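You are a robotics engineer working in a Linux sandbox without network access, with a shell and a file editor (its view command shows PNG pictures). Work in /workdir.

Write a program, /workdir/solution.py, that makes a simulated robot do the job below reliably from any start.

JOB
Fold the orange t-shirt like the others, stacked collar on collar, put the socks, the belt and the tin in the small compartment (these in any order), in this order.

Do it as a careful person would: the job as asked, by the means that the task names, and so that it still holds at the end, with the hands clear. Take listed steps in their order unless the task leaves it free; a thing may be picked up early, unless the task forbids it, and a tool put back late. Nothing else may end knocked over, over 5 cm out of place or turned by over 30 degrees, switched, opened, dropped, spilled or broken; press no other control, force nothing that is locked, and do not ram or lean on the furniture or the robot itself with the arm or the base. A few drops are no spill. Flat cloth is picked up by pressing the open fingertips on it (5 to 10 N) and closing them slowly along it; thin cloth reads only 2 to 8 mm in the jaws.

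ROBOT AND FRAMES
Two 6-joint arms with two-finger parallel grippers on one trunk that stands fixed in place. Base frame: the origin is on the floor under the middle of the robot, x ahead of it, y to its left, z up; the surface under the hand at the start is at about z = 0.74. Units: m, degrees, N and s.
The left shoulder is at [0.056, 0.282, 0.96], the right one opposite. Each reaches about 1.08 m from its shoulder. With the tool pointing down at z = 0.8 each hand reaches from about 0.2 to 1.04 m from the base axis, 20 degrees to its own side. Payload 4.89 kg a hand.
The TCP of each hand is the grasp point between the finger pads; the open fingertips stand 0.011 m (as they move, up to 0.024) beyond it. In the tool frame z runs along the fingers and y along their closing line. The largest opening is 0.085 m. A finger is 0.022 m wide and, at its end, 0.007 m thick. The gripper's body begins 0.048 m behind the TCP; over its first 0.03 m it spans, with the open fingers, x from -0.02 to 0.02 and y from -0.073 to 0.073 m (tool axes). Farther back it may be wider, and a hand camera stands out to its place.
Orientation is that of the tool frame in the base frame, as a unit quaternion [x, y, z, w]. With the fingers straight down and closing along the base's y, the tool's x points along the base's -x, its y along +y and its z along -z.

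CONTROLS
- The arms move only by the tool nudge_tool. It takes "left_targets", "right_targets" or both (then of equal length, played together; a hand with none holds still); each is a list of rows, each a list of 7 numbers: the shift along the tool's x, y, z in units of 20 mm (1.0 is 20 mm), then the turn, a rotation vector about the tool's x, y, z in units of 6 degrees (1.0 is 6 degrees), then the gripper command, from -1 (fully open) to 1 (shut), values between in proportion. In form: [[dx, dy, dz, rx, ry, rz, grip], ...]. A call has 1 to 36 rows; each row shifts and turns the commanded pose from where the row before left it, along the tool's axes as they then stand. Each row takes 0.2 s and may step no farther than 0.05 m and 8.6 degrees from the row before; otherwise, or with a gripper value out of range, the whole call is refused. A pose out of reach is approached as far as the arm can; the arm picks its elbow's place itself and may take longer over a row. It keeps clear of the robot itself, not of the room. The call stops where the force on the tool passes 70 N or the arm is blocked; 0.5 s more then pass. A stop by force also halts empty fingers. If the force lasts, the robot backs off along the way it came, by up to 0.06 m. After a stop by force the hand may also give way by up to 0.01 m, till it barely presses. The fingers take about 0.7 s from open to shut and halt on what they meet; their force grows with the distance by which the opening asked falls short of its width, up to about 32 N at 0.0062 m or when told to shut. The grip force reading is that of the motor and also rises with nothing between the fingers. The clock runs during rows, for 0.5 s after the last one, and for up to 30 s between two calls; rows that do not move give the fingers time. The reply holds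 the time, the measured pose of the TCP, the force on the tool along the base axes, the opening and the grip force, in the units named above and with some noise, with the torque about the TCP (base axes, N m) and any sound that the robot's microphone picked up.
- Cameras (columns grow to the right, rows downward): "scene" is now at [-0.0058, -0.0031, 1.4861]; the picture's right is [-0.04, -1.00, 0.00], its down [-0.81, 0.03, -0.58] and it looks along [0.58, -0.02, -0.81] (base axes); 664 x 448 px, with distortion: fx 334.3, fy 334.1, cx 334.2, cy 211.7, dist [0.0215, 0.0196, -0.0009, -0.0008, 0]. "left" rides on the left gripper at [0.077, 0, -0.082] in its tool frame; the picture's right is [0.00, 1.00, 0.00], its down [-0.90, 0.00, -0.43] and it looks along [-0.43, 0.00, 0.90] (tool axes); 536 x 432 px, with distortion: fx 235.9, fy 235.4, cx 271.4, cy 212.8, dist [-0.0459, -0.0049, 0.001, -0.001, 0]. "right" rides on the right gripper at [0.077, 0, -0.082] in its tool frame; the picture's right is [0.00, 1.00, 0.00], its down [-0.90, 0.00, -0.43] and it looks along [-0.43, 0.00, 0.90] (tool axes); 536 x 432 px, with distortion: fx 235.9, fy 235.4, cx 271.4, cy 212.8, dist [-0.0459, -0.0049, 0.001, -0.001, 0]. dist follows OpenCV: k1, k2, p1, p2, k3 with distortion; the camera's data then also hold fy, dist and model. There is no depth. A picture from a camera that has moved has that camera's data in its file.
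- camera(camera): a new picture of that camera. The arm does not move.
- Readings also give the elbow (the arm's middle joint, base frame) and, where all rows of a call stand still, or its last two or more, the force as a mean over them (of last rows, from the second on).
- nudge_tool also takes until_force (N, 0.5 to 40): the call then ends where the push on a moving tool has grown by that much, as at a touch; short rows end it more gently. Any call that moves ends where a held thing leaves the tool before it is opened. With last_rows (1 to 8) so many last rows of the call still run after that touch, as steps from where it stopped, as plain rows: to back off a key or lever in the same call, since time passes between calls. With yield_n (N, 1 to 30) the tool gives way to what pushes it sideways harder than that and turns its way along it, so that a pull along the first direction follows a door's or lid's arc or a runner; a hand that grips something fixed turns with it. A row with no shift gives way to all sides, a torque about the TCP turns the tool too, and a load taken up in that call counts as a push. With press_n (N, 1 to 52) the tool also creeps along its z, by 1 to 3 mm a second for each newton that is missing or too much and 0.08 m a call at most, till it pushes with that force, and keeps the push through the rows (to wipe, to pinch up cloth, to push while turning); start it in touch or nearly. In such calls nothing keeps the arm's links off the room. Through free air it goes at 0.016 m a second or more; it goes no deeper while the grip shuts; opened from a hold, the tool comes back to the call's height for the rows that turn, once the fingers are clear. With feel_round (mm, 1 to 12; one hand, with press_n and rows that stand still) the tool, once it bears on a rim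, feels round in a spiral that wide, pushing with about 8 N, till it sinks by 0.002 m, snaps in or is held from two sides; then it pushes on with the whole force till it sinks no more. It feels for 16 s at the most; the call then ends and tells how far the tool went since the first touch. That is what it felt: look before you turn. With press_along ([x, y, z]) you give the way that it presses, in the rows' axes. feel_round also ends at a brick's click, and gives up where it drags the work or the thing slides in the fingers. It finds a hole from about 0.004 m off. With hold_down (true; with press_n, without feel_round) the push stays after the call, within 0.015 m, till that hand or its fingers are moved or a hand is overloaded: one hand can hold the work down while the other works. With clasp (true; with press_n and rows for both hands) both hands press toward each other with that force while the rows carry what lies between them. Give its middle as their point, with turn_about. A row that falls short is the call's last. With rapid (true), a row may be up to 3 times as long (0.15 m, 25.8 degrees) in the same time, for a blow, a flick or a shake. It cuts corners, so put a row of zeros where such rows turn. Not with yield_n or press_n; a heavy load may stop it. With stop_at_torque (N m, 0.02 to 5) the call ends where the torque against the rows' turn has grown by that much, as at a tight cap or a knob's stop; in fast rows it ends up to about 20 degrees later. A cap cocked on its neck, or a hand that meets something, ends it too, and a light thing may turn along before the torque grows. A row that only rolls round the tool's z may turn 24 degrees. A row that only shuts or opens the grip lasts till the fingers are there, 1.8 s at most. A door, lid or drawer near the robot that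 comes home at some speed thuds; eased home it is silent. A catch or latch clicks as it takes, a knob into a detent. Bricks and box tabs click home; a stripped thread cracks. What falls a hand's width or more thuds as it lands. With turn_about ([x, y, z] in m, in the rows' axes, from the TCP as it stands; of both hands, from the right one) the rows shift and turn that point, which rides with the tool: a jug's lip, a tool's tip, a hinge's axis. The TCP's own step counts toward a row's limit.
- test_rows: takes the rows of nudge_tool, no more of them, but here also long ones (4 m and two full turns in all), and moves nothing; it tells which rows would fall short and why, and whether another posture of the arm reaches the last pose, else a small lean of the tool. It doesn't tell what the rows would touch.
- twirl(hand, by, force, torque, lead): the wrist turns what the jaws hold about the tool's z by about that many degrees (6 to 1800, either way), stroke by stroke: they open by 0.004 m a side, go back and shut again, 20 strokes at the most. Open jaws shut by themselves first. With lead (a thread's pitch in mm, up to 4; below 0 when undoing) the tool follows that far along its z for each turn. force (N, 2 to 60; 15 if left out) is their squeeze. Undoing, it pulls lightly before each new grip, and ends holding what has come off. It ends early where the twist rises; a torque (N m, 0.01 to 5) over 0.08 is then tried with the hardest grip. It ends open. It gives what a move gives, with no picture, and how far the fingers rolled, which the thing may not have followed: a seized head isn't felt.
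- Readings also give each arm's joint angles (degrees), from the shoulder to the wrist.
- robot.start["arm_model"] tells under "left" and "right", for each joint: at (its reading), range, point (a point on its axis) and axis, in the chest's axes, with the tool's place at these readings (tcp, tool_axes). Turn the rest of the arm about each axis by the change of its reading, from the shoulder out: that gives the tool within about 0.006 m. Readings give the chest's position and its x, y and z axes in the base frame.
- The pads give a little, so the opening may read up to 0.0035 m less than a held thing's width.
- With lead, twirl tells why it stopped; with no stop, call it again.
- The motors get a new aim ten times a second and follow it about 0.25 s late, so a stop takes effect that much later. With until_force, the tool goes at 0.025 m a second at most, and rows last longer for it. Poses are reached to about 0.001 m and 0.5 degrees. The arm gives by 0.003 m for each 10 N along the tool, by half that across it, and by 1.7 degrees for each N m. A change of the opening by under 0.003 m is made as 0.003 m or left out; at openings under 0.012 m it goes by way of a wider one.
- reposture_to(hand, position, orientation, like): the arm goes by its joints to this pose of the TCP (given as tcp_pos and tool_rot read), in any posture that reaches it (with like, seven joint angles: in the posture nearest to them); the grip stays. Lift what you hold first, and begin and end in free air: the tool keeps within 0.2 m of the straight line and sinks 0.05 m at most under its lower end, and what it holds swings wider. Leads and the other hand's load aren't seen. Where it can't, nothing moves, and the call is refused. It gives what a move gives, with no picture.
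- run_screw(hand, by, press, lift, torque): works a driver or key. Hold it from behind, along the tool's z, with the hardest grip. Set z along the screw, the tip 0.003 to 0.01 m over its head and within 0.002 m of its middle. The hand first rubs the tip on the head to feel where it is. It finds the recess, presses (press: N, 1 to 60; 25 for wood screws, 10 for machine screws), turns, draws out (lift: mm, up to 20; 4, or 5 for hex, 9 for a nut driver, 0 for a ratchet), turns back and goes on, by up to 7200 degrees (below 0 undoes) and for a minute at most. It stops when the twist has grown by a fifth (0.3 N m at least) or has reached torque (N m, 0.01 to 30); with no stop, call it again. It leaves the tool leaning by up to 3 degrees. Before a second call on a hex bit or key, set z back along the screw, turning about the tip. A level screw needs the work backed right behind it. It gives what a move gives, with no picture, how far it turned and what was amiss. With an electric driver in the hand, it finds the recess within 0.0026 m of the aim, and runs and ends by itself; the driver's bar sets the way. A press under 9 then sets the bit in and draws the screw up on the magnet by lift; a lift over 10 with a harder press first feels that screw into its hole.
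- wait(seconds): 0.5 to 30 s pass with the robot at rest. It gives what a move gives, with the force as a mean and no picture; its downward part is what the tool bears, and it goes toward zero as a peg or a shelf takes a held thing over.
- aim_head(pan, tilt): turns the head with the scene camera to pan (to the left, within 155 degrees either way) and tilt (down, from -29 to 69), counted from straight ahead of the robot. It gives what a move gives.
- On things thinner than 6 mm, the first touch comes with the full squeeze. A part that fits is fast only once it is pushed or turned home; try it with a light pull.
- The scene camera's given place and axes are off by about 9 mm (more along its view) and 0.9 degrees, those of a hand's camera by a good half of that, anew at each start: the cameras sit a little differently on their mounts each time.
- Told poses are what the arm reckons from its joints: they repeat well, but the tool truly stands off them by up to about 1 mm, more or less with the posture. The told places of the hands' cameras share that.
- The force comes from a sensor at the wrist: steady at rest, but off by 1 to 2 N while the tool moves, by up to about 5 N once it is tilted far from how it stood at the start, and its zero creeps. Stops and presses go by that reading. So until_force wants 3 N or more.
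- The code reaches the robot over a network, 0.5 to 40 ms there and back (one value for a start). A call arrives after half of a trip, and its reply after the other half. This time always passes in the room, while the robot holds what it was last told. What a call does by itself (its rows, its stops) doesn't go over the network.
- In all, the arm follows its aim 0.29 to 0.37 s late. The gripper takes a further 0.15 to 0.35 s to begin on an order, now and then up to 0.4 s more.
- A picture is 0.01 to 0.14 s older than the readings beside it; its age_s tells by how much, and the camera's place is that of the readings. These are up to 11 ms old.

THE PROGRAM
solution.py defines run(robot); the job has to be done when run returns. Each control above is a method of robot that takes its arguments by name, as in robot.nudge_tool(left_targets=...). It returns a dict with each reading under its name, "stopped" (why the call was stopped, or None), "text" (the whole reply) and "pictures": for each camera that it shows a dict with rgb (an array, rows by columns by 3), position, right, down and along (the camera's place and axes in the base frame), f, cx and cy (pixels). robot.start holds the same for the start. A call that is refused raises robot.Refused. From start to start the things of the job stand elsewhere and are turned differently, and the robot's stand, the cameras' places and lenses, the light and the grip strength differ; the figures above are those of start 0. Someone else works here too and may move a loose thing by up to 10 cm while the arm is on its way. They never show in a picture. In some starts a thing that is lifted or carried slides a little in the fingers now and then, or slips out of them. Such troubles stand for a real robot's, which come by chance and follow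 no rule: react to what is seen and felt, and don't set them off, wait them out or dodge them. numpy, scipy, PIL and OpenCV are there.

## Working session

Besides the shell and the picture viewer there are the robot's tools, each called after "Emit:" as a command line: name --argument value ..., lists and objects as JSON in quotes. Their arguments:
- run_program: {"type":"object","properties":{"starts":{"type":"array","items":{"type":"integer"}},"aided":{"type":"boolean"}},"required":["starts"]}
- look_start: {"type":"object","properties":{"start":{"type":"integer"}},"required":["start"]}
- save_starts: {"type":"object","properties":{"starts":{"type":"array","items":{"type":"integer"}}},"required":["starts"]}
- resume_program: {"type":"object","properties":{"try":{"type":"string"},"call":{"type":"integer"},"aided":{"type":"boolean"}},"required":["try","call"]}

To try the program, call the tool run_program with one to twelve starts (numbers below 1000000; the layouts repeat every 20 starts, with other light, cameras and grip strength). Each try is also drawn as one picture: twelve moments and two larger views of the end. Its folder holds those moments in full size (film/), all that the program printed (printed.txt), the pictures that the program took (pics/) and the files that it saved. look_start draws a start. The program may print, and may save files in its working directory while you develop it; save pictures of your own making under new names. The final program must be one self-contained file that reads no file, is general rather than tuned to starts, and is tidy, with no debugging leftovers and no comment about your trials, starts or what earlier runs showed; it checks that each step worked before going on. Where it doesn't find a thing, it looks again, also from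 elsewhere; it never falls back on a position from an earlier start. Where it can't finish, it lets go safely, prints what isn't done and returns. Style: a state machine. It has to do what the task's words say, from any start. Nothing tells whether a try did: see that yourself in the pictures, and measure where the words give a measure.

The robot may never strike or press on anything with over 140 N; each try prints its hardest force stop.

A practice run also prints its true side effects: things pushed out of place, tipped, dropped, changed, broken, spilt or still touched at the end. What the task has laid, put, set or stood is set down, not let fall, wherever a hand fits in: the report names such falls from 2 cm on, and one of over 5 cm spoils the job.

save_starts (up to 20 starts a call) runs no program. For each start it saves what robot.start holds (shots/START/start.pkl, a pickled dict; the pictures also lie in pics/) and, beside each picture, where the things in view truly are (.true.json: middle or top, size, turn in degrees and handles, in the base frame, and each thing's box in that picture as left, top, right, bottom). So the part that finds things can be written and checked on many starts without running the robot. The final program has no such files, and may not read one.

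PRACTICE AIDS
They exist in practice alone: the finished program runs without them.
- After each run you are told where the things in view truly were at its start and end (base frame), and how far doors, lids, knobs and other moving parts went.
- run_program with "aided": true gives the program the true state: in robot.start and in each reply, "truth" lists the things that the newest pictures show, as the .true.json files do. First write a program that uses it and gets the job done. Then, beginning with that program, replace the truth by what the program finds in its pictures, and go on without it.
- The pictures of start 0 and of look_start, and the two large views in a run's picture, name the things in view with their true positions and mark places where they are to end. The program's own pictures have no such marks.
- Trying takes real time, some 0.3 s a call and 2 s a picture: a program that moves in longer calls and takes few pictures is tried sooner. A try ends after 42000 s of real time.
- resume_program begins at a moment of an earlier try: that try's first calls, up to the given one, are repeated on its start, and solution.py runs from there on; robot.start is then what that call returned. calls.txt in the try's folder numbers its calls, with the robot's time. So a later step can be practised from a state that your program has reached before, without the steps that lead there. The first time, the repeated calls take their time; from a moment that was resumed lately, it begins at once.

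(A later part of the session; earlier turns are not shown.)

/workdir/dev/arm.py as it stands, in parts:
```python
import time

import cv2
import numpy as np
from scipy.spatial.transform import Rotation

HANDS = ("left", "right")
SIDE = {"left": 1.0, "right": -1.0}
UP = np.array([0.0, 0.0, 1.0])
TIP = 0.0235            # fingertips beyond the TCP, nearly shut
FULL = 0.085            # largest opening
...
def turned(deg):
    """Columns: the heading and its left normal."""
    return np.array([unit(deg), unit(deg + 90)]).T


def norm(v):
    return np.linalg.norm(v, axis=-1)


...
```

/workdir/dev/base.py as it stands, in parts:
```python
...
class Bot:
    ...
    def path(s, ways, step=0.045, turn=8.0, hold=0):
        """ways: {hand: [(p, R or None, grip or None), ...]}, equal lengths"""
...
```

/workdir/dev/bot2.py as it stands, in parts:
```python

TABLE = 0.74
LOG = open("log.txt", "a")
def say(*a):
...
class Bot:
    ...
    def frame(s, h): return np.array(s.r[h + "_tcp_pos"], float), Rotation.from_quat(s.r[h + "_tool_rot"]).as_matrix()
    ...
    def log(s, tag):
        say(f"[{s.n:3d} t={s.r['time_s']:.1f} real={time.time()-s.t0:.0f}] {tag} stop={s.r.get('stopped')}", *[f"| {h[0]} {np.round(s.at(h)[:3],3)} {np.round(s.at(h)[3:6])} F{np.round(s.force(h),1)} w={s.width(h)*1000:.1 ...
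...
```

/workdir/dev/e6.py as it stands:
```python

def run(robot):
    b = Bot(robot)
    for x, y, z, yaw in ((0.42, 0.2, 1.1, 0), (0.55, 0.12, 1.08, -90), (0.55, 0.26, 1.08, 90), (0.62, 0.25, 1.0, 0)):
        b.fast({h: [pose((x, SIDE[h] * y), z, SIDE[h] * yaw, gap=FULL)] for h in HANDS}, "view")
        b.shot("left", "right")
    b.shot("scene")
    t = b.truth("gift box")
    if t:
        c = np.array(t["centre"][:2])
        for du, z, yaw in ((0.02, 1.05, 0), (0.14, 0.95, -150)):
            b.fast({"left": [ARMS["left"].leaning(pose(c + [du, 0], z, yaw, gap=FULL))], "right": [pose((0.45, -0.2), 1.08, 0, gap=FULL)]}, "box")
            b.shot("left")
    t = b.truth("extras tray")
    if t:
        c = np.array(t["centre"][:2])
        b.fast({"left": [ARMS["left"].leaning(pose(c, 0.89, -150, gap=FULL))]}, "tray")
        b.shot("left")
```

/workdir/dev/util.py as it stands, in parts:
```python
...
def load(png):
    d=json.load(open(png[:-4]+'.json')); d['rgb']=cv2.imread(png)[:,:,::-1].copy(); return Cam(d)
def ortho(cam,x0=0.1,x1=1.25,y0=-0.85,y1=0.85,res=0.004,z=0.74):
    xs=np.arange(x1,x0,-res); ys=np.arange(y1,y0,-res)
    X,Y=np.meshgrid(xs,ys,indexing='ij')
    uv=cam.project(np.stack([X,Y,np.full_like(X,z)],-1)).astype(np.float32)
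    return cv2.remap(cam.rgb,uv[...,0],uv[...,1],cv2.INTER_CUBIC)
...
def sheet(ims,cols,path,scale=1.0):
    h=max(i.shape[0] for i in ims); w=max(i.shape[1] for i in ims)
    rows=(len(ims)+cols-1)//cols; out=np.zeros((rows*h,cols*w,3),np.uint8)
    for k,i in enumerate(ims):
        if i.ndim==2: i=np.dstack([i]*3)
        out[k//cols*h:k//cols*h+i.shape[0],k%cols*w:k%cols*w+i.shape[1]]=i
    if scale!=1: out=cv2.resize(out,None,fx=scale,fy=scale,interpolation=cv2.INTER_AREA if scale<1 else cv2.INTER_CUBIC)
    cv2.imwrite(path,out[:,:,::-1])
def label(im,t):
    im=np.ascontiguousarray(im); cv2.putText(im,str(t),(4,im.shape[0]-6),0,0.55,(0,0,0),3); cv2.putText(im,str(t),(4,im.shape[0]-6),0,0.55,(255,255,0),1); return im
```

Emit:
run_program --starts '[62,69,78,70,72,77,71,73,75,67,76,61]' --aided true

```text
start 62: the program ran to its end; ended at 18 s after 19 calls; force stops 0; side effects: none; picture: runs/009_start62/film.png
truly, at the start (base frame, m): orange t-shirt middle [0.584, -0.057, 0.774], its own corners (two of the hem, then the upper outer ends) [[0.504, -0.065, 0.742], [0.576, -0.053, 0.741], [0.633, -0.154, 0.741], [0.529, 0.019, 0.741]], the middle of its top edge [0.671, -0.08, 0.748], 19% lying open; socks middle [0.835, 0.117, 0.759], turned 87.0 degrees; small compartment top [0.712, 0.336, 0.744], turned -80.0 degrees; belt middle [0.838, 0.191, 0.756], turned 87.0 degrees; tin middle [0.842, 0.264, 0.754], turned 87.0 degrees; pressing basket middle [0.695, -0.357, 0.79], turned 16.0 degrees; folded t-shirt middle [0.541, 0.304, 0.775], turned -79.0 degrees; folded t-shirt middle [0.545, 0.311, 0.754], turned -80.0 degrees; gift box middle [0.579, 0.312, 0.758], turned -80.0 degrees; extras tray middle [0.838, 0.191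, 0.744], turned 87.0 degrees
truly, at the end (base frame, m): orange t-shirt middle [0.584, -0.057, 0.774], its own corners (two of the hem, then the upper outer ends) [[0.504, -0.065, 0.742], [0.576, -0.053, 0.741], [0.633, -0.154, 0.741], [0.529, 0.019, 0.741]], the middle of its top edge [0.671, -0.08, 0.748], 19% lying open; socks middle [0.835, 0.117, 0.759], turned 87.0 degrees; small compartment top [0.712, 0.336, 0.744], turned -80.0 degrees; belt middle [0.838, 0.191, 0.756], turned 87.0 degrees; tin middle [0.842, 0.264, 0.754], turned 87.0 degrees; extras tray middle [0.838, 0.191, 0.744], turned 87.0 degrees; gift box middle [0.579, 0.312, 0.758], turned -80.0 degrees; folded t-shirt middle [0.541, 0.304, 0.775], turned -79.0 degrees; folded t-shirt middle [0.545, 0.311, 0.754], turned -80.0 degrees; pressing basket middle [0.695, -0.357, 0.79], turned 16.0 degrees

start 69: the program ran to its end; ended at 15 s after 19 calls; force stops 0; side effects: none; picture: runs/009_start69/film.png
truly, at the start (base frame, m): orange t-shirt middle [0.426, -0.024, 0.774], its own corners (two of the hem, then the upper outer ends) [[0.506, -0.016, 0.742], [0.434, -0.028, 0.741], [0.377, 0.073, 0.741], [0.481, -0.1, 0.741]], the middle of its top edge [0.339, 0.0, 0.748], 20% lying open; socks middle [0.673, 0.376, 0.759], turned -91.0 degrees; small compartment top [0.547, 0.284, 0.744], turned -87.0 degrees; belt middle [0.672, 0.302, 0.756], turned -91.0 degrees; tin middle [0.671, 0.228, 0.754], turned -91.0 degrees; pressing basket middle [0.675, -0.31, 0.79], turned -26.0 degrees; folded t-shirt middle [0.374, 0.275, 0.775], turned -87.0 degrees; gift box middle [0.412, 0.278, 0.758], turned -87.0 degrees; folded t-shirt middle [0.378, 0.278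, 0.754], turned -88.0 degrees; extras tray middle [0.672, 0.302, 0.744], turned -91.0 degrees
truly, at the end (base frame, m): orange t-shirt middle [0.426, -0.024, 0.774], its own corners (two of the hem, then the upper outer ends) [[0.506, -0.016, 0.742], [0.434, -0.028, 0.741], [0.377, 0.073, 0.741], [0.481, -0.1, 0.741]], the middle of its top edge [0.339, 0.0, 0.748], 20% lying open; socks middle [0.673, 0.376, 0.759], turned -91.0 degrees; small compartment top [0.547, 0.284, 0.744], turned -87.0 degrees; belt middle [0.672, 0.302, 0.756], turned -91.0 degrees; tin middle [0.671, 0.228, 0.754], turned -91.0 degrees; extras tray middle [0.672, 0.302, 0.744], turned -91.0 degrees; gift box middle [0.412, 0.278, 0.758], turned -87.0 degrees; folded t-shirt middle [0.374, 0.275, 0.775], turned -87.0 degrees; folded t-shirt middle [0.378, 0.278, 0.754], turned -88.0 degrees; pressing basket middle [0.675, -0.31, 0.79], turned -26.0 degrees

start 78: the program ran to its end; ended at 17 s after 19 calls; force stops 0; side effects: none; picture: runs/009_start78/film.png
truly, at the start (base frame, m): orange t-shirt middle [0.484, -0.007, 0.774], its own corners (two of the hem, then the upper outer ends) [[0.404, -0.014, 0.742], [0.476, -0.003, 0.741], [0.533, -0.104, 0.741], [0.429, 0.069, 0.741]], the middle of its top edge [0.571, -0.03, 0.748], 19% lying open; socks middle [0.724, 0.315, 0.759], turned -63.0 degrees; small compartment top [0.581, 0.258, 0.744], turned -89.0 degrees; belt middle [0.757, 0.249, 0.756], turned -63.0 degrees; tin middle [0.79, 0.182, 0.754], turned -63.0 degrees; folded t-shirt middle [0.407, 0.254, 0.775], turned -89.0 degrees; gift box middle [0.445, 0.255, 0.758], turned -89.0 degrees; pressing basket middle [0.62, -0.355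, 0.79], turned -18.0 degrees; folded t-shirt middle [0.411, 0.255, 0.754], turned -90.0 degrees; extras tray middle [0.757, 0.249, 0.744], turned -63.0 degrees
truly, at the end (base frame, m): orange t-shirt middle [0.484, -0.007, 0.774], its own corners (two of the hem, then the upper outer ends) [[0.404, -0.014, 0.742], [0.476, -0.003, 0.741], [0.533, -0.104, 0.741], [0.429, 0.069, 0.741]], the middle of its top edge [0.571, -0.03, 0.748], 19% lying open; socks middle [0.724, 0.315, 0.759], turned -63.0 degrees; small compartment top [0.581, 0.258, 0.744], turned -89.0 degrees; belt middle [0.757, 0.249, 0.756], turned -63.0 degrees; tin middle [0.79, 0.182, 0.754], turned -63.0 degrees; extras tray middle [0.757, 0.249, 0.744], turned -63.0 degrees; gift box middle [0.445, 0.255, 0.758], turned -89.0 degrees; folded t-shirt middle [0.407, 0.254, 0.775], turned -89.0 degrees; folded t-shirt middle [0.411, 0.255, 0.754], turned -90.0 degrees; pressing basket middle [0.62, -0.355, 0.79], turned -18.0 degrees

start 70: the program ran to its end; ended at 14 s after 19 calls; force stops 0; side effects: none; picture: runs/009_start70/film.png
truly, at the start (base frame, m): orange t-shirt middle [0.434, 0.093, 0.774], its own corners (two of the hem, then the upper outer ends) [[0.354, 0.086, 0.742], [0.426, 0.097, 0.741], [0.483, -0.004, 0.741], [0.379, 0.169, 0.741]], the middle of its top edge [0.522, 0.07, 0.748], 19% lying open; socks middle [0.737, 0.274, 0.759], turned -180.0 degrees; small compartment top [0.55, 0.526, 0.744], turned -82.0 degrees; belt middle [0.663, 0.273, 0.756], turned -180.0 degrees; tin middle [0.589, 0.273, 0.754], turned -180.0 degrees; pressing basket middle [0.575, -0.264, 0.79], turned 17.0 degrees; folded t-shirt middle [0.378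, 0.5, 0.775], turned -81.0 degrees; extras tray middle [0.663, 0.273, 0.744], turned -180.0 degrees; gift box middle [0.416, 0.506, 0.758], turned -82.0 degrees; folded t-shirt middle [0.382, 0.507, 0.754], turned -82.0 degrees
truly, at the end (base frame, m): orange t-shirt middle [0.434, 0.093, 0.774], its own corners (two of the hem, then the upper outer ends) [[0.354, 0.086, 0.742], [0.426, 0.097, 0.741], [0.483, -0.004, 0.741], [0.379, 0.169, 0.741]], the middle of its top edge [0.522, 0.07, 0.748], 19% lying open; socks middle [0.737, 0.274, 0.759], turned -180.0 degrees; small compartment top [0.55, 0.526, 0.744], turned -82.0 degrees; belt middle [0.663, 0.273, 0.756], turned -180.0 degrees; tin middle [0.589, 0.273, 0.754], turned -180.0 degrees; extras tray middle [0.663, 0.273, 0.744], turned -180.0 degrees; pressing basket middle [0.575, -0.264, 0.79], turned 17.0 degrees; gift box middle [0.416, 0.506, 0.758], turned -82.0 degrees; folded t-shirt middle [0.378, 0.5, 0.775], turned -81.0 degrees; folded t-shirt middle [0.382, 0.507, 0.754], turned -82.0 degrees

start 72: the program ran to its end; ended at 14 s after 19 calls; force stops 0; side effects: none; picture: runs/009_start72/film.png
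truly, at the start (base frame, m): orange t-shirt middle [0.426, 0.026, 0.774], its own corners (two of the hem, then the upper outer ends) [[0.506, 0.034, 0.742], [0.434, 0.022, 0.741], [0.377, 0.123, 0.741], [0.481, -0.05, 0.741]], the middle of its top edge [0.339, 0.05, 0.748], 20% lying open; socks middle [0.678, 0.413, 0.759], turned -104.0 degrees; small compartment top [0.537, 0.368, 0.744], turned -91.0 degrees; belt middle [0.661, 0.341, 0.756], turned -104.0 degrees; tin middle [0.644, 0.269, 0.754], turned -104.0 degrees; pressing basket middle [0.529, -0.315, 0.79], turned -15.0 degrees; folded t-shirt middle [0.364, 0.371, 0.775], turned -91.0 degrees; gift box middle [0.402, 0.371, 0.758], turned -91.0 degrees; extras tray middle [0.661, 0.341, 0.744], turned -104.0 degrees; folded t-shirt middle [0.366, 0.37, 0.754], turned -92.0 degrees
truly, at the end (base frame, m): orange t-shirt middle [0.426, 0.026, 0.774], its own corners (two of the hem, then the upper outer ends) [[0.506, 0.034, 0.742], [0.434, 0.022, 0.741], [0.377, 0.123, 0.741], [0.481, -0.05, 0.741]], the middle of its top edge [0.339, 0.05, 0.748], 20% lying open; socks middle [0.678, 0.413, 0.759], turned -104.0 degrees; small compartment top [0.537, 0.368, 0.744], turned -91.0 degrees; belt middle [0.661, 0.341, 0.756], turned -104.0 degrees; tin middle [0.644, 0.269, 0.754], turned -104.0 degrees; extras tray middle [0.661, 0.341, 0.744], turned -104.0 degrees; gift box middle [0.402, 0.371, 0.758], turned -91.0 degrees; folded t-shirt middle [0.364, 0.371, 0.775], turned -91.0 degrees; folded t-shirt middle [0.366, 0.37, 0.754], turned -92.0 degrees; pressing basket middle [0.529, -0.315, 0.79], turned -15.0 degrees

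start 77: the program ran to its end; ended at 18 s after 19 calls; force stops 0; side effects: none; picture: runs/009_start77/film.png
truly, at the start (base frame, m): orange t-shirt middle [0.526, -0.074, 0.774], its own corners (two of the hem, then the upper outer ends) [[0.606, -0.066, 0.742], [0.534, -0.078, 0.741], [0.477, 0.023, 0.741], [0.581, -0.15, 0.741]], the middle of its top edge [0.438, -0.05, 0.748], 20% lying open; socks middle [0.848, 0.244, 0.759], turned -125.0 degrees; small compartment top [0.644, 0.303, 0.744], turned -89.0 degrees; belt middle [0.807, 0.183, 0.756], turned -125.0 degrees; tin middle [0.764, 0.122, 0.754], turned -125.0 degrees; extras tray middle [0.806, 0.183, 0.744], turned -125.0 degrees; folded t-shirt middle [0.471, 0.297, 0.775], turned -88.0 degrees; gift box middle [0.509, 0.299, 0.758], turned -89.0 degrees; folded t-shirt middle [0.475, 0.299, 0.754], turned -89.0 degrees; pressing basket middle [0.667, -0.37, 0.79], turned 8.0 degrees
truly, at the end (base frame, m): orange t-shirt middle [0.526, -0.074, 0.774], its own corners (two of the hem, then the upper outer ends) [[0.606, -0.066, 0.742], [0.534, -0.078, 0.741], [0.477, 0.023, 0.741], [0.581, -0.15, 0.741]], the middle of its top edge [0.438, -0.05, 0.748], 20% lying open; socks middle [0.848, 0.244, 0.759], turned -125.0 degrees; small compartment top [0.644, 0.303, 0.744], turned -89.0 degrees; belt middle [0.807, 0.183, 0.756], turned -125.0 degrees; tin middle [0.764, 0.122, 0.754], turned -125.0 degrees; extras tray middle [0.806, 0.183, 0.744], turned -125.0 degrees; gift box middle [0.509, 0.299, 0.758], turned -89.0 degrees; folded t-shirt middle [0.471, 0.297, 0.775], turned -88.0 degrees; folded t-shirt middle [0.475, 0.299, 0.754], turned -89.0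 degrees; pressing basket middle [0.667, -0.37, 0.79], turned 8.0 degrees

start 71: the program ran to its end; ended at 14 s after 19 calls; force stops 0; side effects: none; picture: runs/009_start71/film.png
truly, at the start (base frame, m): orange t-shirt middle [0.584, -0.057, 0.774], its own corners (two of the hem, then the upper outer ends) [[0.504, -0.065, 0.742], [0.576, -0.053, 0.741], [0.633, -0.154, 0.741], [0.529, 0.019, 0.741]], the middle of its top edge [0.671, -0.08, 0.748], 19% lying open; socks middle [0.85, 0.373, 0.759], turned -104.0 degrees; small compartment top [0.706, 0.284, 0.744], turned -92.0 degrees; belt middle [0.834, 0.301, 0.756], turned -104.0 degrees; tin middle [0.816, 0.229, 0.754], turned -104.0 degrees; folded t-shirt middle [0.532, 0.288, 0.775], turned -91.0 degrees; gift box middle [0.57, 0.288, 0.758], turned -92.0 degrees; folded t-shirt middle [0.534, 0.288, 0.754], turned -92.0 degrees; extras tray middle [0.833, 0.301, 0.744], turned -104.0 degrees
truly, at the end (base frame, m): orange t-shirt middle [0.584, -0.057, 0.774], its own corners (two of the hem, then the upper outer ends) [[0.504, -0.065, 0.742], [0.576, -0.053, 0.741], [0.633, -0.154, 0.741], [0.529, 0.019, 0.741]], the middle of its top edge [0.671, -0.08, 0.748], 19% lying open; socks middle [0.85, 0.373, 0.759], turned -104.0 degrees; small compartment top [0.706, 0.284, 0.744], turned -92.0 degrees; belt middle [0.834, 0.301, 0.756], turned -104.0 degrees; tin middle [0.816, 0.229, 0.754], turned -104.0 degrees; extras tray middle [0.833, 0.301, 0.744], turned -104.0 degrees; gift box middle [0.57, 0.288, 0.758], turned -92.0 degrees; folded t-shirt middle [0.532, 0.288, 0.775], turned -91.0 degrees; folded t-shirt middle [0.534, 0.288, 0.754], turned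 -92.0 degrees

start 73: the program ran to its end; ended at 18 s after 19 calls; force stops 0; side effects: none; picture: runs/009_start73/film.png
truly, at the start (base frame, m): orange t-shirt middle [0.576, 0.026, 0.774], its own corners (two of the hem, then the upper outer ends) [[0.656, 0.034, 0.742], [0.584, 0.022, 0.741], [0.527, 0.123, 0.741], [0.631, -0.05, 0.741]], the middle of its top edge [0.489, 0.05, 0.748], 20% lying open; socks middle [0.736, 0.233, 0.759], turned 0.0 degrees; small compartment top [0.708, 0.478, 0.744], turned -81.0 degrees; belt middle [0.81, 0.233, 0.756], turned 0.0 degrees; tin middle [0.884, 0.232, 0.754], turned 0.0 degrees; folded t-shirt middle [0.537, 0.449, 0.775], turned -80.0 degrees; folded t-shirt middle [0.541, 0.456, 0.754], turned -82.0 degrees; gift box middle [0.575, 0.456, 0.758], turned -81.0 degrees; extras tray middle [0.81, 0.233, 0.744], turned 0.0 degrees; pressing basket middle [0.897, -0.33, 0.79], turned 13.0 degrees
truly, at the end (base frame, m): orange t-shirt middle [0.576, 0.026, 0.774], its own corners (two of the hem, then the upper outer ends) [[0.656, 0.034, 0.742], [0.584, 0.022, 0.741], [0.527, 0.123, 0.741], [0.631, -0.05, 0.741]], the middle of its top edge [0.489, 0.05, 0.748], 20% lying open; socks middle [0.736, 0.233, 0.759], turned 0.0 degrees; small compartment top [0.708, 0.478, 0.744], turned -81.0 degrees; belt middle [0.81, 0.233, 0.756], turned 0.0 degrees; tin middle [0.884, 0.232, 0.754], turned 0.0 degrees; extras tray middle [0.81, 0.233, 0.744], turned 0.0 degrees; gift box middle [0.575, 0.456, 0.758], turned -81.0 degrees; folded t-shirt middle [0.537, 0.449, 0.775], turned -80.0 degrees; folded t-shirt middle [0.541, 0.456, 0.754], turned -82.0 degrees

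start 75: the program ran to its end; ended at 15 s after 19 calls; force stops 0; side effects: none; picture: runs/009_start75/film.png
truly, at the start (base frame, m): orange t-shirt middle [0.426, 0.076, 0.774], its own corners (two of the hem, then the upper outer ends) [[0.506, 0.084, 0.742], [0.434, 0.073, 0.741], [0.377, 0.174, 0.741], [0.481, 0.0, 0.741]], the middle of its top edge [0.339, 0.1, 0.748], 20% lying open; socks middle [0.737, 0.464, 0.759], turned -114.0 degrees; small compartment top [0.548, 0.527, 0.744], turned -82.0 degrees; belt middle [0.707, 0.396, 0.756], turned -114.0 degrees; tin middle [0.677, 0.329, 0.754], turned -114.0 degrees; folded t-shirt middle [0.376, 0.502, 0.775], turned -82.0 degrees; gift box middle [0.414, 0.508, 0.758], turned -82.0 degrees; folded t-shirt middle [0.38, 0.509, 0.754], turned -83.0 degrees; pressing basket middle [0.723, -0.287, 0.79], turned -13.0 degrees; extras tray middle [0.707, 0.396, 0.744], turned -114.0 degrees
truly, at the end (base frame, m): orange t-shirt middle [0.426, 0.076, 0.774], its own corners (two of the hem, then the upper outer ends) [[0.506, 0.084, 0.742], [0.434, 0.073, 0.741], [0.377, 0.174, 0.741], [0.481, 0.0, 0.741]], the middle of its top edge [0.339, 0.1, 0.748], 20% lying open; socks middle [0.737, 0.464, 0.759], turned -114.0 degrees; small compartment top [0.548, 0.527, 0.744], turned -82.0 degrees; belt middle [0.707, 0.396, 0.756], turned -114.0 degrees; tin middle [0.677, 0.329, 0.754], turned -114.0 degrees; extras tray middle [0.707, 0.396, 0.744], turned -114.0 degrees; gift box middle [0.414, 0.508, 0.758], turned -82.0 degrees; folded t-shirt middle [0.376, 0.502, 0.775], turned -82.0 degrees; folded t-shirt middle [0.38, 0.509, 0.754], turned -83.0 degrees; pressing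 basket middle [0.723, -0.287, 0.79], turned -13.0 degrees

start 67: the program ran to its end; ended at 14 s after 19 calls; force stops 0; side effects: none; picture: runs/009_start67/film.png
truly, at the start (base frame, m): orange t-shirt middle [0.426, -0.124, 0.774], its own corners (two of the hem, then the upper outer ends) [[0.506, -0.116, 0.742], [0.434, -0.128, 0.741], [0.377, -0.027, 0.741], [0.48, -0.2, 0.741]], the middle of its top edge [0.338, -0.1, 0.748], 20% lying open; socks middle [0.664, 0.166, 0.759], turned 85.0 degrees; small compartment top [0.547, 0.206, 0.744], turned -93.0 degrees; belt middle [0.67, 0.24, 0.756], turned 85.0 degrees; tin middle [0.677, 0.313, 0.754], turned 85.0 degrees; folded t-shirt middle [0.374, 0.214, 0.775], turned -92.0 degrees; gift box middle [0.412, 0.213, 0.758], turned -93.0 degrees; extras tray middle [0.671, 0.24, 0.744], turned 85.0 degrees; folded t-shirt middle [0.376, 0.212, 0.754], turned -93.0 degrees; pressing basket middle [0.661, -0.495, 0.79], turned -10.0 degrees
truly, at the end (base frame, m): orange t-shirt middle [0.426, -0.124, 0.774], its own corners (two of the hem, then the upper outer ends) [[0.506, -0.116, 0.742], [0.434, -0.128, 0.741], [0.377, -0.027, 0.741], [0.48, -0.2, 0.741]], the middle of its top edge [0.338, -0.1, 0.748], 20% lying open; socks middle [0.664, 0.166, 0.759], turned 85.0 degrees; small compartment top [0.547, 0.206, 0.744], turned -93.0 degrees; belt middle [0.67, 0.24, 0.756], turned 85.0 degrees; tin middle [0.677, 0.313, 0.754], turned 85.0 degrees; extras tray middle [0.671, 0.24, 0.744], turned 85.0 degrees; gift box middle [0.412, 0.213, 0.758], turned -93.0 degrees; folded t-shirt middle [0.374, 0.214, 0.775], turned -92.0 degrees; folded t-shirt middle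 [0.376, 0.212, 0.754], turned -93.0 degrees

start 76: the program ran to its end; ended at 18 s after 19 calls; force stops 0; side effects: none; picture: runs/009_start76/film.png
truly, at the start (base frame, m): orange t-shirt middle [0.434, -0.057, 0.774], its own corners (two of the hem, then the upper outer ends) [[0.354, -0.064, 0.742], [0.426, -0.053, 0.741], [0.483, -0.154, 0.741], [0.379, 0.019, 0.741]], the middle of its top edge [0.521, -0.08, 0.748], 19% lying open; socks middle [0.725, 0.052, 0.759], turned 102.0 degrees; small compartment top [0.548, 0.256, 0.744], turned -77.0 degrees; belt middle [0.709, 0.124, 0.756], turned 102.0 degrees; tin middle [0.695, 0.197, 0.754], turned 102.0 degrees; extras tray middle [0.71, 0.124, 0.744], turned 102.0 degrees; pressing basket middle [0.703, -0.427, 0.79], turned -8.0 degrees; gift box middle [0.416, 0.225, 0.758], turned -77.0 degrees; folded t-shirt middle [0.379, 0.215, 0.775], turned -76.0 degrees; folded t-shirt middle [0.382, 0.221, 0.754], turned -77.0 degrees
truly, at the end (base frame, m): orange t-shirt middle [0.434, -0.057, 0.774], its own corners (two of the hem, then the upper outer ends) [[0.354, -0.064, 0.742], [0.426, -0.053, 0.741], [0.483, -0.154, 0.741], [0.379, 0.019, 0.741]], the middle of its top edge [0.521, -0.08, 0.748], 19% lying open; socks middle [0.725, 0.052, 0.759], turned 102.0 degrees; small compartment top [0.548, 0.256, 0.744], turned -77.0 degrees; belt middle [0.709, 0.124, 0.756], turned 102.0 degrees; tin middle [0.695, 0.197, 0.754], turned 102.0 degrees; extras tray middle [0.71, 0.124, 0.744], turned 102.0 degrees; gift box middle [0.416, 0.225, 0.758], turned -77.0 degrees; folded t-shirt middle [0.379, 0.215, 0.775], turned -76.0 degrees; folded t-shirt middle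 [0.382, 0.221, 0.754], turned -77.0 degrees

start 61: the program ran to its end; ended at 16 s after 19 calls; force stops 0; side effects: none; picture: runs/009_start61/film.png
truly, at the start (base frame, m): orange t-shirt middle [0.576, 0.026, 0.774], its own corners (two of the hem, then the upper outer ends) [[0.656, 0.034, 0.742], [0.584, 0.022, 0.741], [0.527, 0.123, 0.741], [0.631, -0.05, 0.741]], the middle of its top edge [0.489, 0.05, 0.748], 20% lying open; socks middle [0.84, 0.276, 0.759], turned 93.0 degrees; small compartment top [0.701, 0.279, 0.744], turned -102.0 degrees; belt middle [0.836, 0.35, 0.756], turned 93.0 degrees; tin middle [0.833, 0.424, 0.754], turned 93.0 degrees; folded t-shirt middle [0.531, 0.314, 0.775], turned -101.0 degrees; folded t-shirt middle [0.532, 0.308, 0.754], turned -102.0 degrees; gift box middle [0.569, 0.307, 0.758], turned -102.0 degrees; extras tray middle [0.836, 0.35, 0.744], turned 93.0 degrees
truly, at the end (base frame, m): orange t-shirt middle [0.576, 0.026, 0.774], its own corners (two of the hem, then the upper outer ends) [[0.656, 0.034, 0.742], [0.584, 0.022, 0.741], [0.527, 0.123, 0.741], [0.631, -0.05, 0.741]], the middle of its top edge [0.489, 0.05, 0.748], 20% lying open; socks middle [0.84, 0.276, 0.759], turned 93.0 degrees; small compartment top [0.701, 0.279, 0.744], turned -102.0 degrees; belt middle [0.836, 0.35, 0.756], turned 93.0 degrees; tin middle [0.833, 0.424, 0.754], turned 93.0 degrees; extras tray middle [0.836, 0.35, 0.744], turned 93.0 degrees; gift box middle [0.569, 0.307, 0.758], turned -102.0 degrees; folded t-shirt middle [0.531, 0.314, 0.775], turned -101.0 degrees; folded t-shirt middle [0.532, 0.308, 0.754], turned -102.0 degrees
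```

```bash
cd /workdir/dev; python3 - <<'E'
from util import *
ims=[]
for s in (69,73):
    fs=sorted(glob.glob(f'/workdir/runs/009_start{s}/pics/*.png'))[3:]
    ims+=[label(cv2.resize(load(f).rgb,(320,258),interpolation=cv2.INTER_AREA),f'{s}:'+os.path.basename(f)[:-4]) for f in fs]
sheet(ims,6,'/tmp/a.png')
E
```

```text
(no output)
```

View /tmp/a.png

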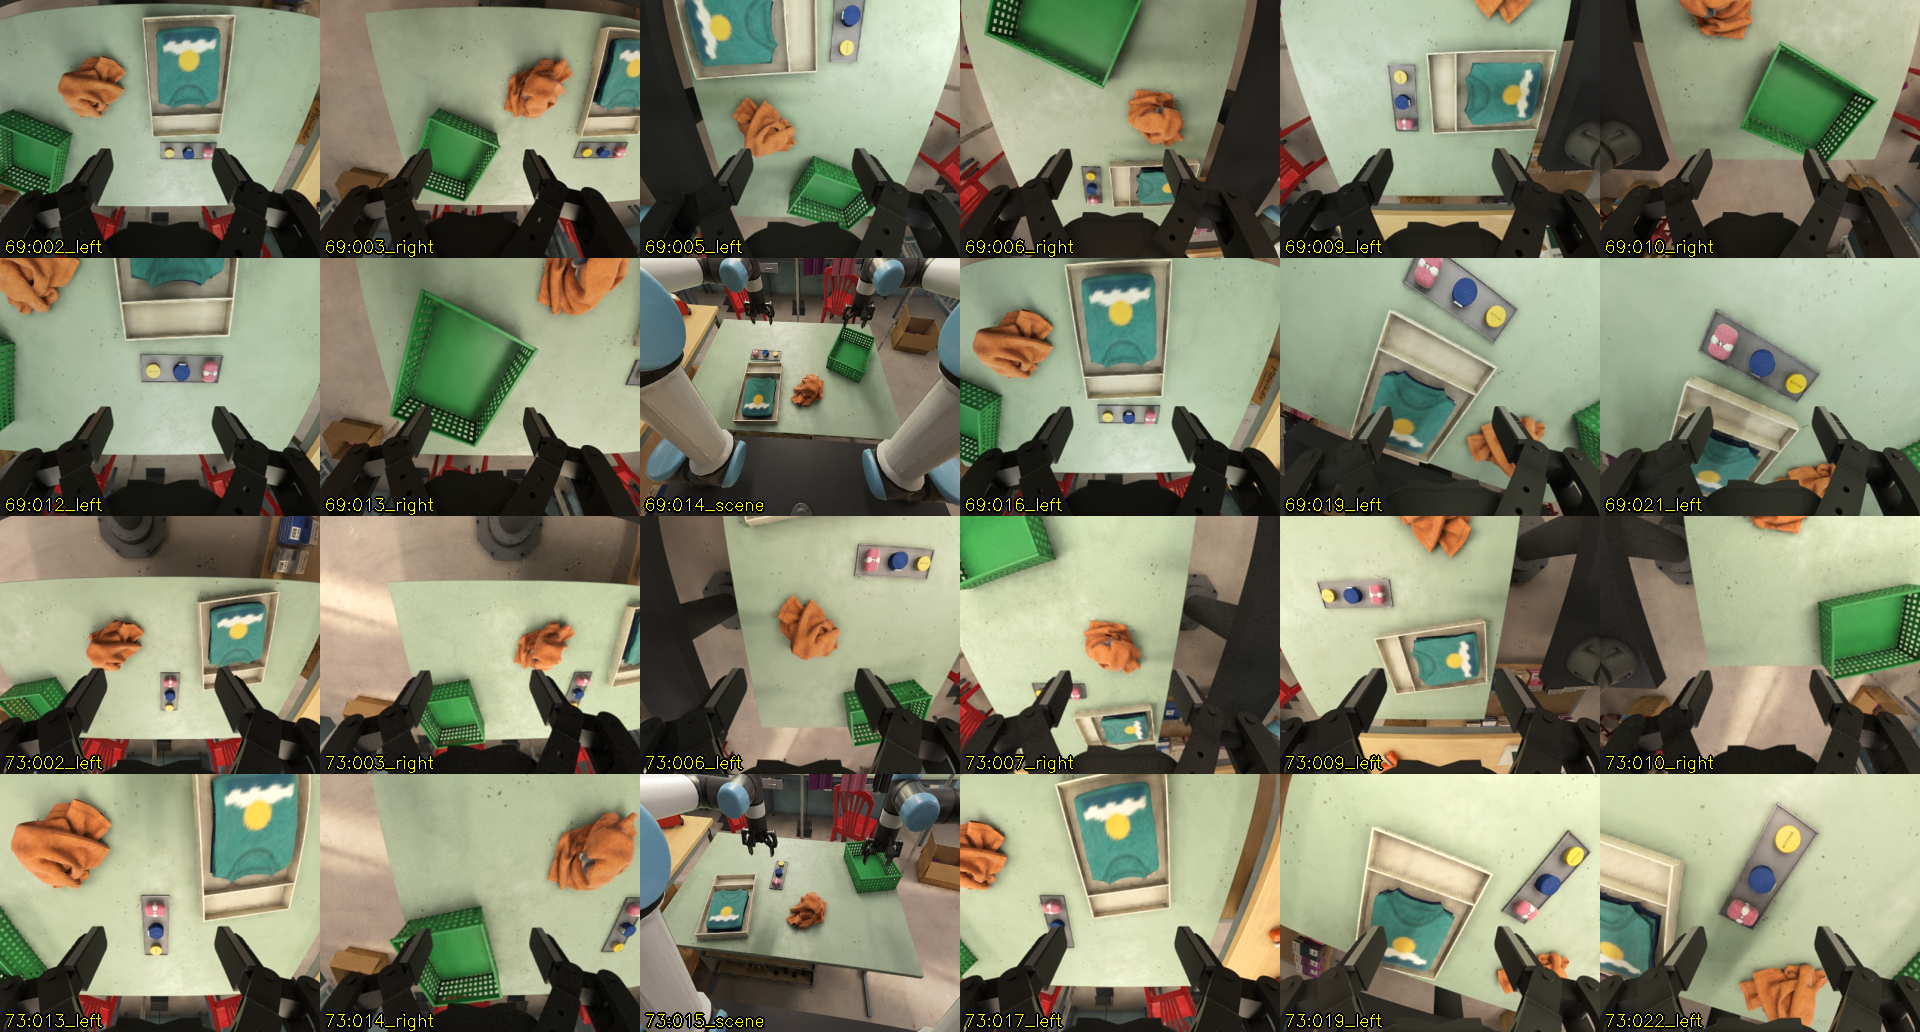

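```bash
cd /workdir/dev; python3 - <<'E'
from util import *
mx=None; np.set_printoptions(precision=2,suppress=True,linewidth=220)
acc=[]
for d in sorted(glob.glob('/workdir/runs/009_start*')):
  for h in ('left','right'):
    fs=sorted(glob.glob(d+f'/pics/*_{h}.png')); I=np.array([load(f).rgb for f in fs])
    acc.append(np.percentile(I.max(-1),70,axis=0)<105)
    out=[]
    for f in fs[1:]:
        o=ortho(load(f),0.36,0.9,-0.4,0.6,0.005).reshape(-1,3).astype(float); o=o[o[:,1]>90]
        c=np.log(o[:,[0,2]]+4)-np.log(o[:,1:2]+4); k=(c[:,0]>-0.25)&(c[:,0]<0.0)&(abs(c[:,1]+0.15)<0.2)
        out.append('%d %.2f %.2f'%(np.median(o[k,1]),*np.median(c[k],0)))
    if d[-1] in '1269': print(d[-2:],h[0],' | '.join(out))
m=np.array(acc).max(0); a=np.array(acc).mean(0)
im=np.dstack([m*255,a*255,a*255]).astype(np.uint8); im[::50]=(0,255,0); im[:,::50]=(0,255,0)
cv2.imwrite('/tmp/a.png',im)
E
```

```text
61 l 221 -0.08 -0.07 | 227 -0.09 -0.07 | 235 -0.08 -0.06 | 232 -0.08 -0.06 | 235 -0.08 -0.07 | 226 -0.08 -0.07 | 225 -0.08 -0.07
61 r 222 -0.04 -0.09 | 208 -0.04 -0.10 | 205 -0.05 -0.10 | 212 -0.04 -0.09
62 l 210 -0.05 -0.13 | 195 -0.05 -0.13 | 205 -0.05 -0.12 | 211 -0.05 -0.12 | 224 -0.05 -0.12 | 220 -0.05 -0.13 | 214 -0.05 -0.12
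62 r 244 -0.05 -0.11 | 238 -0.05 -0.12 | 231 -0.05 -0.13 | 235 -0.05 -0.11
69 l 186 -0.09 -0.15 | 194 -0.09 -0.16 | 199 -0.09 -0.15 | 189 -0.09 -0.16 | 198 -0.09 -0.16 | 182 -0.10 -0.17 | 182 -0.10 -0.16
69 r 196 -0.03 -0.18 | 184 -0.04 -0.18 | 179 -0.05 -0.20 | 193 -0.04 -0.18
71 l 157 -0.02 -0.21 | 170 -0.02 -0.20 | 165 -0.02 -0.22 | 188 -0.02 -0.21 | 182 -0.02 -0.21 | 171 -0.02 -0.21 | 165 -0.02 -0.22
71 r 191 -0.03 -0.20 | 198 -0.03 -0.21 | 194 -0.03 -0.20 | 197 -0.03 -0.20
72 l 205 -0.04 -0.16 | 204 -0.03 -0.16 | 204 -0.03 -0.16 | 200 -0.03 -0.16 | 217 -0.04 -0.16 | 198 -0.04 -0.17 | 201 -0.04 -0.16
72 r 201 -0.10 -0.12 | 219 -0.10 -0.11 | 195 -0.10 -0.12 | 203 -0.10 -0.11
76 l 206 -0.02 -0.15 | 202 -0.02 -0.14 | 223 -0.02 -0.14 | 210 -0.02 -0.14 | 201 -0.02 -0.15 | 211 -0.02 -0.15 | 215 -0.02 -0.14
76 r 214 -0.05 -0.11 | 243 -0.05 -0.11 | 187 -0.06 -0.12 | 218 -0.05 -0.10
```

View /tmp/a.png

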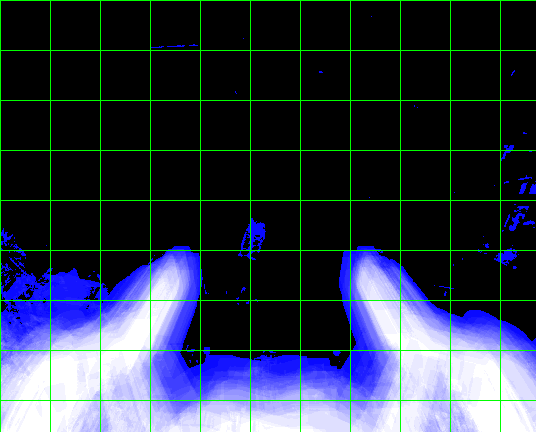

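```bash
cd /workdir/dev; python3 - <<'E'
s=open('arm.py').read()
s=s.replace('''import time

import cv2
import numpy as np
from scipy.spatial.transform import Rotation
''','''import time

import cv2
import numpy as np
from scipy import ndimage
from scipy.optimize import least_squares
from scipy.spatial.transform import Rotation
''').replace('''TIP = 0.0235 ''','''TABLE = 0.74
TIP = 0.0235 ''')
open('arm.py','w').write(s)
E
cat > eye.py <<'E'


# ---------------------------------------------------------------- cameras

class Grid:
    """A level raster in the base frame: rows run along the heading, columns to its left."""

    def __init__(self, centre, reach, cell, yaw=0.0):
        self.cell, self.axes, self.centre = cell, turned(yaw), np.array(centre[:2], float)
        self.middle = np.round(np.array(reach) / cell)
        self.u, self.v = (np.arange(-m, m + 1) * cell for m in self.middle)
        self.xy = self.centre + np.stack(np.meshgrid(self.u, self.v, indexing="ij"), -1) @ self.axes.T
        self.shape = self.xy.shape[:2]

    def world(self, cells):
        return self.centre + (np.asarray(cells) - self.middle) * self.cell @ self.axes.T

    def cells(self, xy):
        return (np.asarray(xy) - self.centre) @ self.axes / self.cell + self.middle

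    def read(self, image, xy):
        return ndimage.map_coordinates(image, np.moveaxis(self.cells(xy), -1, 0), order=1, mode="nearest")


class Camera:
    """What is learnt about a hand's camera: how it sits on its mount, and how it renders the table."""

    def __init__(self):
        self.mount = np.zeros(6)
        self.white = np.ones(3)


class View:
    """A picture of a hand's camera, taken with the fingers open."""
    FINGERS = np.array([(0, 298), (88, 288), (158, 236), (209, 236), (207, 300), (197, 346), (345, 346),
                        (333, 300), (331, 236), (384, 236), (452, 288), (536, 298), (536, 432), (0, 432)])

    def __init__(self, picture, camera):
        self.camera = camera
        self.rgb = np.asarray(picture["rgb"], np.float32)
        self.told = np.array(picture["position"]), np.array([picture[k] for k in ("right", "down", "along")])
        self.lens = np.array([[picture["f"], 0, picture["cx"]], [0, picture.get("fy", picture["f"]), picture["cy"]],
                              [0, 0, 1.0]])
        self.dist = np.array(picture.get("dist", np.zeros(5)), float)
        self.open = np.ones(self.rgb.shape[:2], np.uint8)
        cv2.fillPoly(self.open, [self.FINGERS], 0)

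    def placed(self):
        place, axes = self.told
        mount = self.camera.mount
        return place + mount[:3] @ axes, Rotation.from_rotvec(mount[3:]).as_matrix() @ axes

    def pixels(self, xy, z):
        place, axes = self.placed()
        c = (xy - place[:2]) @ axes[:, :2].T + (z - place[2]) * axes[:, 2]
        depth = np.maximum(c[..., 2], 1e-3)
        x, y = c[..., 0] / depth, c[..., 1] / depth
        r2 = np.minimum(x * x + y * y, 3.0)
        k1, k2, p1, p2, k3 = self.dist
        gain = 1 + r2 * (k1 + r2 * (k2 + r2 * k3))
        bent = np.stack([x * gain + 2 * p1 * x * y + p2 * (r2 + 2 * x * x),
                         y * gain + p1 * (r2 + 2 * y * y) + 2 * p2 * x * y], -1)
        bent[r2 >= 3.0] = -9.0
        return (bent * self.lens.diagonal()[:2] + self.lens[:2, 2]).astype(np.float32)

    def rays(self, pixels):
        flat = cv2.undistortPoints(np.asarray(pixels, float).reshape(-1, 1, 2), self.lens, self.dist)[:, 0]
        return np.c_[flat, np.ones(len(flat))]

    def meet(self, rays, z):
        place, axes = self.placed()
        ways = rays @ axes
        return place[:2] + ways[:, :2] * (z - place[2]) / ways[:, 2:]

    def plan(self, grid, z):
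        """The picture laid on a level grid, balanced so that the table is grey, and where it is valid."""
        uv = self.pixels(grid.xy, z)
        image = cv2.remap(self.rgb, uv[..., 0], uv[..., 1], cv2.INTER_LINEAR, borderMode=cv2.BORDER_REPLICATE)
        valid = cv2.remap(self.open, uv[..., 0], uv[..., 1], cv2.INTER_NEAREST) > 0
        return image / self.camera.white.astype(np.float32), valid

    def slant(self, xy, z=TABLE):
        place = self.placed()[0]
        return norm(xy - place[:2]) / (place[2] - z)


def tint(image, blur=0.0):
    """Red and blue against green, as logarithms: both are 0 on the table."""
    if blur:
        image = cv2.GaussianBlur(image, (0, 0), blur)
    logs = np.log(image + 6.0)
    return logs[..., 0] - logs[..., 1], logs[..., 2] - logs[..., 1]


def disc(radius):
    return cv2.getStructuringElement(cv2.MORPH_ELLIPSE, (2 * radius + 1,) * 2)


def opened(mask, radius):
    return cv2.morphologyEx(mask.astype(np.uint8), cv2.MORPH_OPEN, disc(radius)) > 0


def closed(mask, radius):
    return cv2.morphologyEx(mask.astype(np.uint8), cv2.MORPH_CLOSE, disc(radius)) > 0


def grown(mask, radius):
    return cv2.dilate(mask.astype(np.uint8), disc(radius)) > 0


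def largest(mask):
    labels, count = ndimage.label(mask)
    return labels == 1 + np.argmax(np.bincount(labels.ravel())[1:]) if count else mask


def outline(grid, mask):
    """The border of a mask's largest patch, anticlockwise in the base frame."""
    rings = cv2.findContours(mask.astype(np.uint8), cv2.RETR_EXTERNAL, cv2.CHAIN_APPROX_NONE)[0]
    ring = grid.world(max(rings, key=cv2.contourArea)[:, 0, ::-1])
    return ring if cv2.contourArea(np.float32(ring), True) > 0 else ring[::-1]


def is_table(image, blur=1.2):
    red, blue = tint(image, blur)
    return (np.abs(red) < 0.05) & (np.abs(blue) < 0.075) & (image[..., 1] > 40)


def is_orange(image):
    red, blue = tint(image)
    return (red > 0.28) & (blue < -0.1) & (red - blue > 0.55) & (image[..., 0] > 45)


def balance(views):
    """Takes the commonest pale colour in front of the robot as the table's, for each camera."""
    grid = Grid((0.62, 0.05), (0.27, 0.45), 0.005)
    for camera in {v.camera for v in views}:
        camera.white = np.ones(3)
        plans = [v.plan(grid, TABLE) for v in views if v.camera is camera]
        seen = np.concatenate([cv2.blur(im, (3, 3))[valid] for im, valid in plans])
        seen = seen[(seen[:, 1] > 70) & (seen.max(1) < 250)]
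        tints = np.log(seen[:, [0, 2]] + 1) - np.log(seen[:, 1:2] + 1)
        counts, *edges = np.histogram2d(*tints.T, bins=60, range=[(-0.45, 0.45)] * 2)
        peak = np.unravel_index(np.argmax(ndimage.gaussian_filter(counts, 1.2)), counts.shape)
        close = norm(tints - [e[k] + 0.0075 for e, k in zip(edges, peak)]) < 0.04
        red, blue = np.exp(np.median(tints[close], 0))
        camera.white = np.array([red, 1.0, blue])


def table_matches(views, search):
    """Pairs of rays to the same marks on the table, from two views each."""
    grid, half = Grid((0.62, 0.08), (0.42, 0.66), 0.002), 11
    plans = []
    for view in views:
        image, valid = view.plan(grid, TABLE)
        grey = np.log(image.sum(-1) + 20)
        bare = closed(is_table(image), 3) & valid & (view.slant(grid.xy) < 1.25)
        plans.append((cv2.GaussianBlur(grey, (0, 0), 0.9) - cv2.GaussianBlur(grey, (0, 0), 3.0),
                      ndimage.minimum_filter(bare, 2 * half + 9, mode="constant")))
    found = []
    for i, (first, room) in enumerate(plans):
        for j in range(i + 1, len(plans)):
            second = np.pad(plans[j][0], search)
            marks = cv2.goodFeaturesToTrack(first, 40, 0.02, 14, mask=np.uint8(room & plans[j][1]), blockSize=7)
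            pairs = []
            for c, r in [] if marks is None else np.int32(marks[:, 0]):
                fit = cv2.matchTemplate(second[r - half:r + half + 1 + 2 * search, c - half:c + half + 1 + 2 * search],
                                        first[r - half:r + half + 1, c - half:c + half + 1], cv2.TM_CCOEFF_NORMED)
                a, b = np.unravel_index(np.argmax(fit), fit.shape)
                if fit[a, b] > 0.6 and 0 < min(a, b) and max(a, b) < 2 * search:
                    fine = [(p[2] - p[0]) / (2 * (2 * p[1] - p[0] - p[2]) + 1e-9)
                            for p in (fit[a - 1:a + 2, b], fit[a, b - 1:b + 2])]
                    pairs.append([(r, c), (r + a - search + fine[0], c + b - search + fine[1])])
            if pairs:
                spots = grid.world(np.array(pairs))
                found.append([(v, v.rays(v.pixels(spots[:, k], TABLE))) for k, v in enumerate((views[i], views[j]))])
    return found


def calibrate(views):
    """Fits the cameras' mounts so that the marks on the table coincide in all views. Returns the misfit (m)."""
    cameras = list({v.camera: None for v in views})
    spread = np.tile([0.004] * 3 + [0.007] * 3, len(cameras))

    def misfit(mounts, matches):
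        for camera, mount in zip(cameras, (mounts * spread).reshape(-1, 6)):
            camera.mount = mount
        gaps = [(a.meet(p, TABLE) - b.meet(q, TABLE)).ravel() / 0.001 for (a, p), (b, q) in matches]
        return np.concatenate(gaps + [0.7 * mounts])

    mounts, left = np.zeros(len(spread)), np.inf
    for search, loss in ((12, "soft_l1"), (4, "cauchy")):
        matches = table_matches(views, search)
        if sum(len(m[0][1]) for m in matches) < 20:
            break
        mounts = least_squares(misfit, mounts, loss=loss, args=(matches,), max_nfev=25).x
        left = 0.001 * np.median(np.abs(misfit(mounts, matches)))
    return left
E
cat > lib.py <<'E'
import glob,json,os,sys,types,cv2,numpy as np
def module(*names):
    m=types.ModuleType('m'); src=''.join(open('/workdir/dev/'+n+'.py').read() for n in names); open('/tmp/mod.py','w').write(src); exec(compile(src,'/tmp/mod.py','exec'),m.__dict__); return m
def pic(f):
    d=json.load(open(f[:-4]+'.json')); d['rgb']=cv2.imread(f)[:,:,::-1].copy(); return d
def views(m,run,s,skip0=True):
    cams={h:m.Camera() for h in m.HANDS}; out=[]
    for f in sorted(glob.glob(f'/workdir/runs/{run}_start{s}/pics/*.png')):
        n,h=os.path.basename(f)[:-4].split('_')
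        if h in cams and (n!='000' or not skip0):
            v=m.View(pic(f),cams[h]); v.n=int(n); v.hand=h; out.append(v)
    return out,cams
def truth(s):
    T={}
    for k in (s%20,s%20+20):
      for f in glob.glob(f'/workdir/shots/{k}/pics/*.true.json'):
        for t in json.load(open(f))['things']:
            n=t['name']
            if n=='folded t-shirt' and t['centre'][2]<0.77: continue
            T.setdefault(n,t)
    return T
def up(im):
    im=np.asarray(im)
    if im.dtype==bool: im=im*255
    return np.ascontiguousarray(np.clip(im,0,255).astype(np.uint8)[::-1,::-1])
from util import sheet,label
SURVEY=[62,69,78,70,72,77,71,73,75,67,76,61]
np.set_printoptions(precision=3,suppress=True,linewidth=200)
E
python3 - <<'E'
from lib import *
import time
m=module('arm','eye')
for s in SURVEY:
    V,c=views(m,'009',s); t=time.time(); m.balance(V[:6]); 
    e=m.calibrate(V[:6]); t=time.time()-t; a={h:c[h].mount.copy() for h in c}
    n=sum(len(x[0][1]) for x in m.table_matches(V[:6],4))
    for h in c: c[h].mount=np.zeros(6)
    m.calibrate(V)
    f=lambda x:np.round(np.r_[x[:3]*1000,np.degrees(x[3:])],1)
    print(s,f'{t:.1f}s n={n} e={e*1000:.2f}',f(a['left']),f(c['left'].mount-a['left']),f(a['right']),f(c['right'].mount-a['right']))
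E
```

```text
62 1.0s n=86 e=0.32 [ 1.5 -5.3 -5.6  0.3 -0.7  0.2] [-0.4  1.1 -1.2 -0.1 -0.  -0.1] [-3.8  0.2  2.8 -0.3  0.  -0.2] [-0.  -3.  -0.1  0.3  0.  -0. ]
69 0.8s n=121 e=0.35 [-0.2  6.7 -3.7 -0.2 -0.2  0.2] [ 0.1 -1.1  0.8  0.1  0.1 -0.2] [  5.    3.5 -12.9  -0.    0.2   0.6] [ 1.1  0.   0.6 -0.   0.1  0. ]
78 0.8s n=130 e=0.33 [ 0.7  6.4 -6.9 -0.1  0.4 -0.2] [-0.5  0.3 -0.1 -0.  -0.   0. ] [-4.6 -2.7  3.8 -0.5  0.  -0.2] [-0.6 -0.6  0.2  0.1 -0.   0. ]
70 0.8s n=95 e=0.25 [ 0.2  4.1  2.2  0.2 -0.2  0.1] [-0.3 -0.   0.5 -0.   0.  -0.2] [ 2.2 -1.  -5.   0.1  0.2  0.2] [ 0.1  0.1  0.2 -0.   0.  -0.1]
72 1.0s n=139 e=0.27 [ 4.3 -1.5  5.2 -0.4  0.3  0.3] [-0.2 -1.1  0.6  0.1  0.  -0. ] [-2.4  3.7 -9.6 -0.3 -0.5  0.3] [-0.5 -0.1  0.5  0.  -0.1  0. ]
77 1.0s n=102 e=0.27 [ 8.9 -1.7 -2.7 -0.3  0.2 -0.3] [ 0.  -0.8  1.3  0.   0.  -0. ] [ 5.2  1.  -4.6  0.5 -0.2 -0. ] [ 0.   1.5  0.7 -0.2 -0.   0. ]
71 0.8s n=109 e=0.34 [-5.1 -0.  -8.6  0.6  0.1  0.8] [ 0.2  0.7  0.1 -0.1  0.   0. ] [-5.6  0.  -5.4  0.1 -0.4  0.1] [-0.2  0.4  0.2 -0.  -0.  -0. ]
73 0.8s n=117 e=0.33 [2.2 2.2 8.7 0.5 0.1 0. ] [-0.4  0.6 -0.6 -0.  -0.  -0. ] [ 0.7  0.4 -3.4 -0.1 -0.5 -0.3] [ 0.1  0.2 -0.2 -0.   0.  -0. ]
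75 0.8s n=165 e=0.47 [ 2.2 -1.  -2.9  0.1 -0.1  0.6] [-2.2 -0.5  0.9  0.  -0.2 -0.3] [ 2.8  1.8  1.4  0.3 -0.1  0.2] [-2.6 -5.   2.3  0.5 -0.3 -0.1]
67 1.0s n=133 e=0.32 [ 6.8 -1.7 -4.8  0.2 -0.3  0.2] [-0.3  1.7 -1.3 -0.1 -0.  -0.1] [ 1.2  3.4  6.3  0.8 -0.7 -0.2] [-0.2 -1.6  0.6  0.1  0.  -0.1]
76 1.0s n=136 e=0.29 [-2.6 -0.7 -7.4 -0.2  0.   0.4] [-1.3  1.1 -1.  -0.1 -0.1 -0.1] [-0.8  3.6  2.4  0.3 -0.2 -0.3] [-0.2 -0.2 -0.1  0.   0.  -0.1]
61 1.0s n=60 e=0.34 [ 7.3  4.8  7.7 -0.3 -0.3  0. ] [-1.  -3.3  0.4  0.4  0.1 -0.4] [-2.4  0.8 -1.4  0.3 -0.4  0.5] [ 0.1 -2.4  1.9  0.2  0.  -0.1]
```

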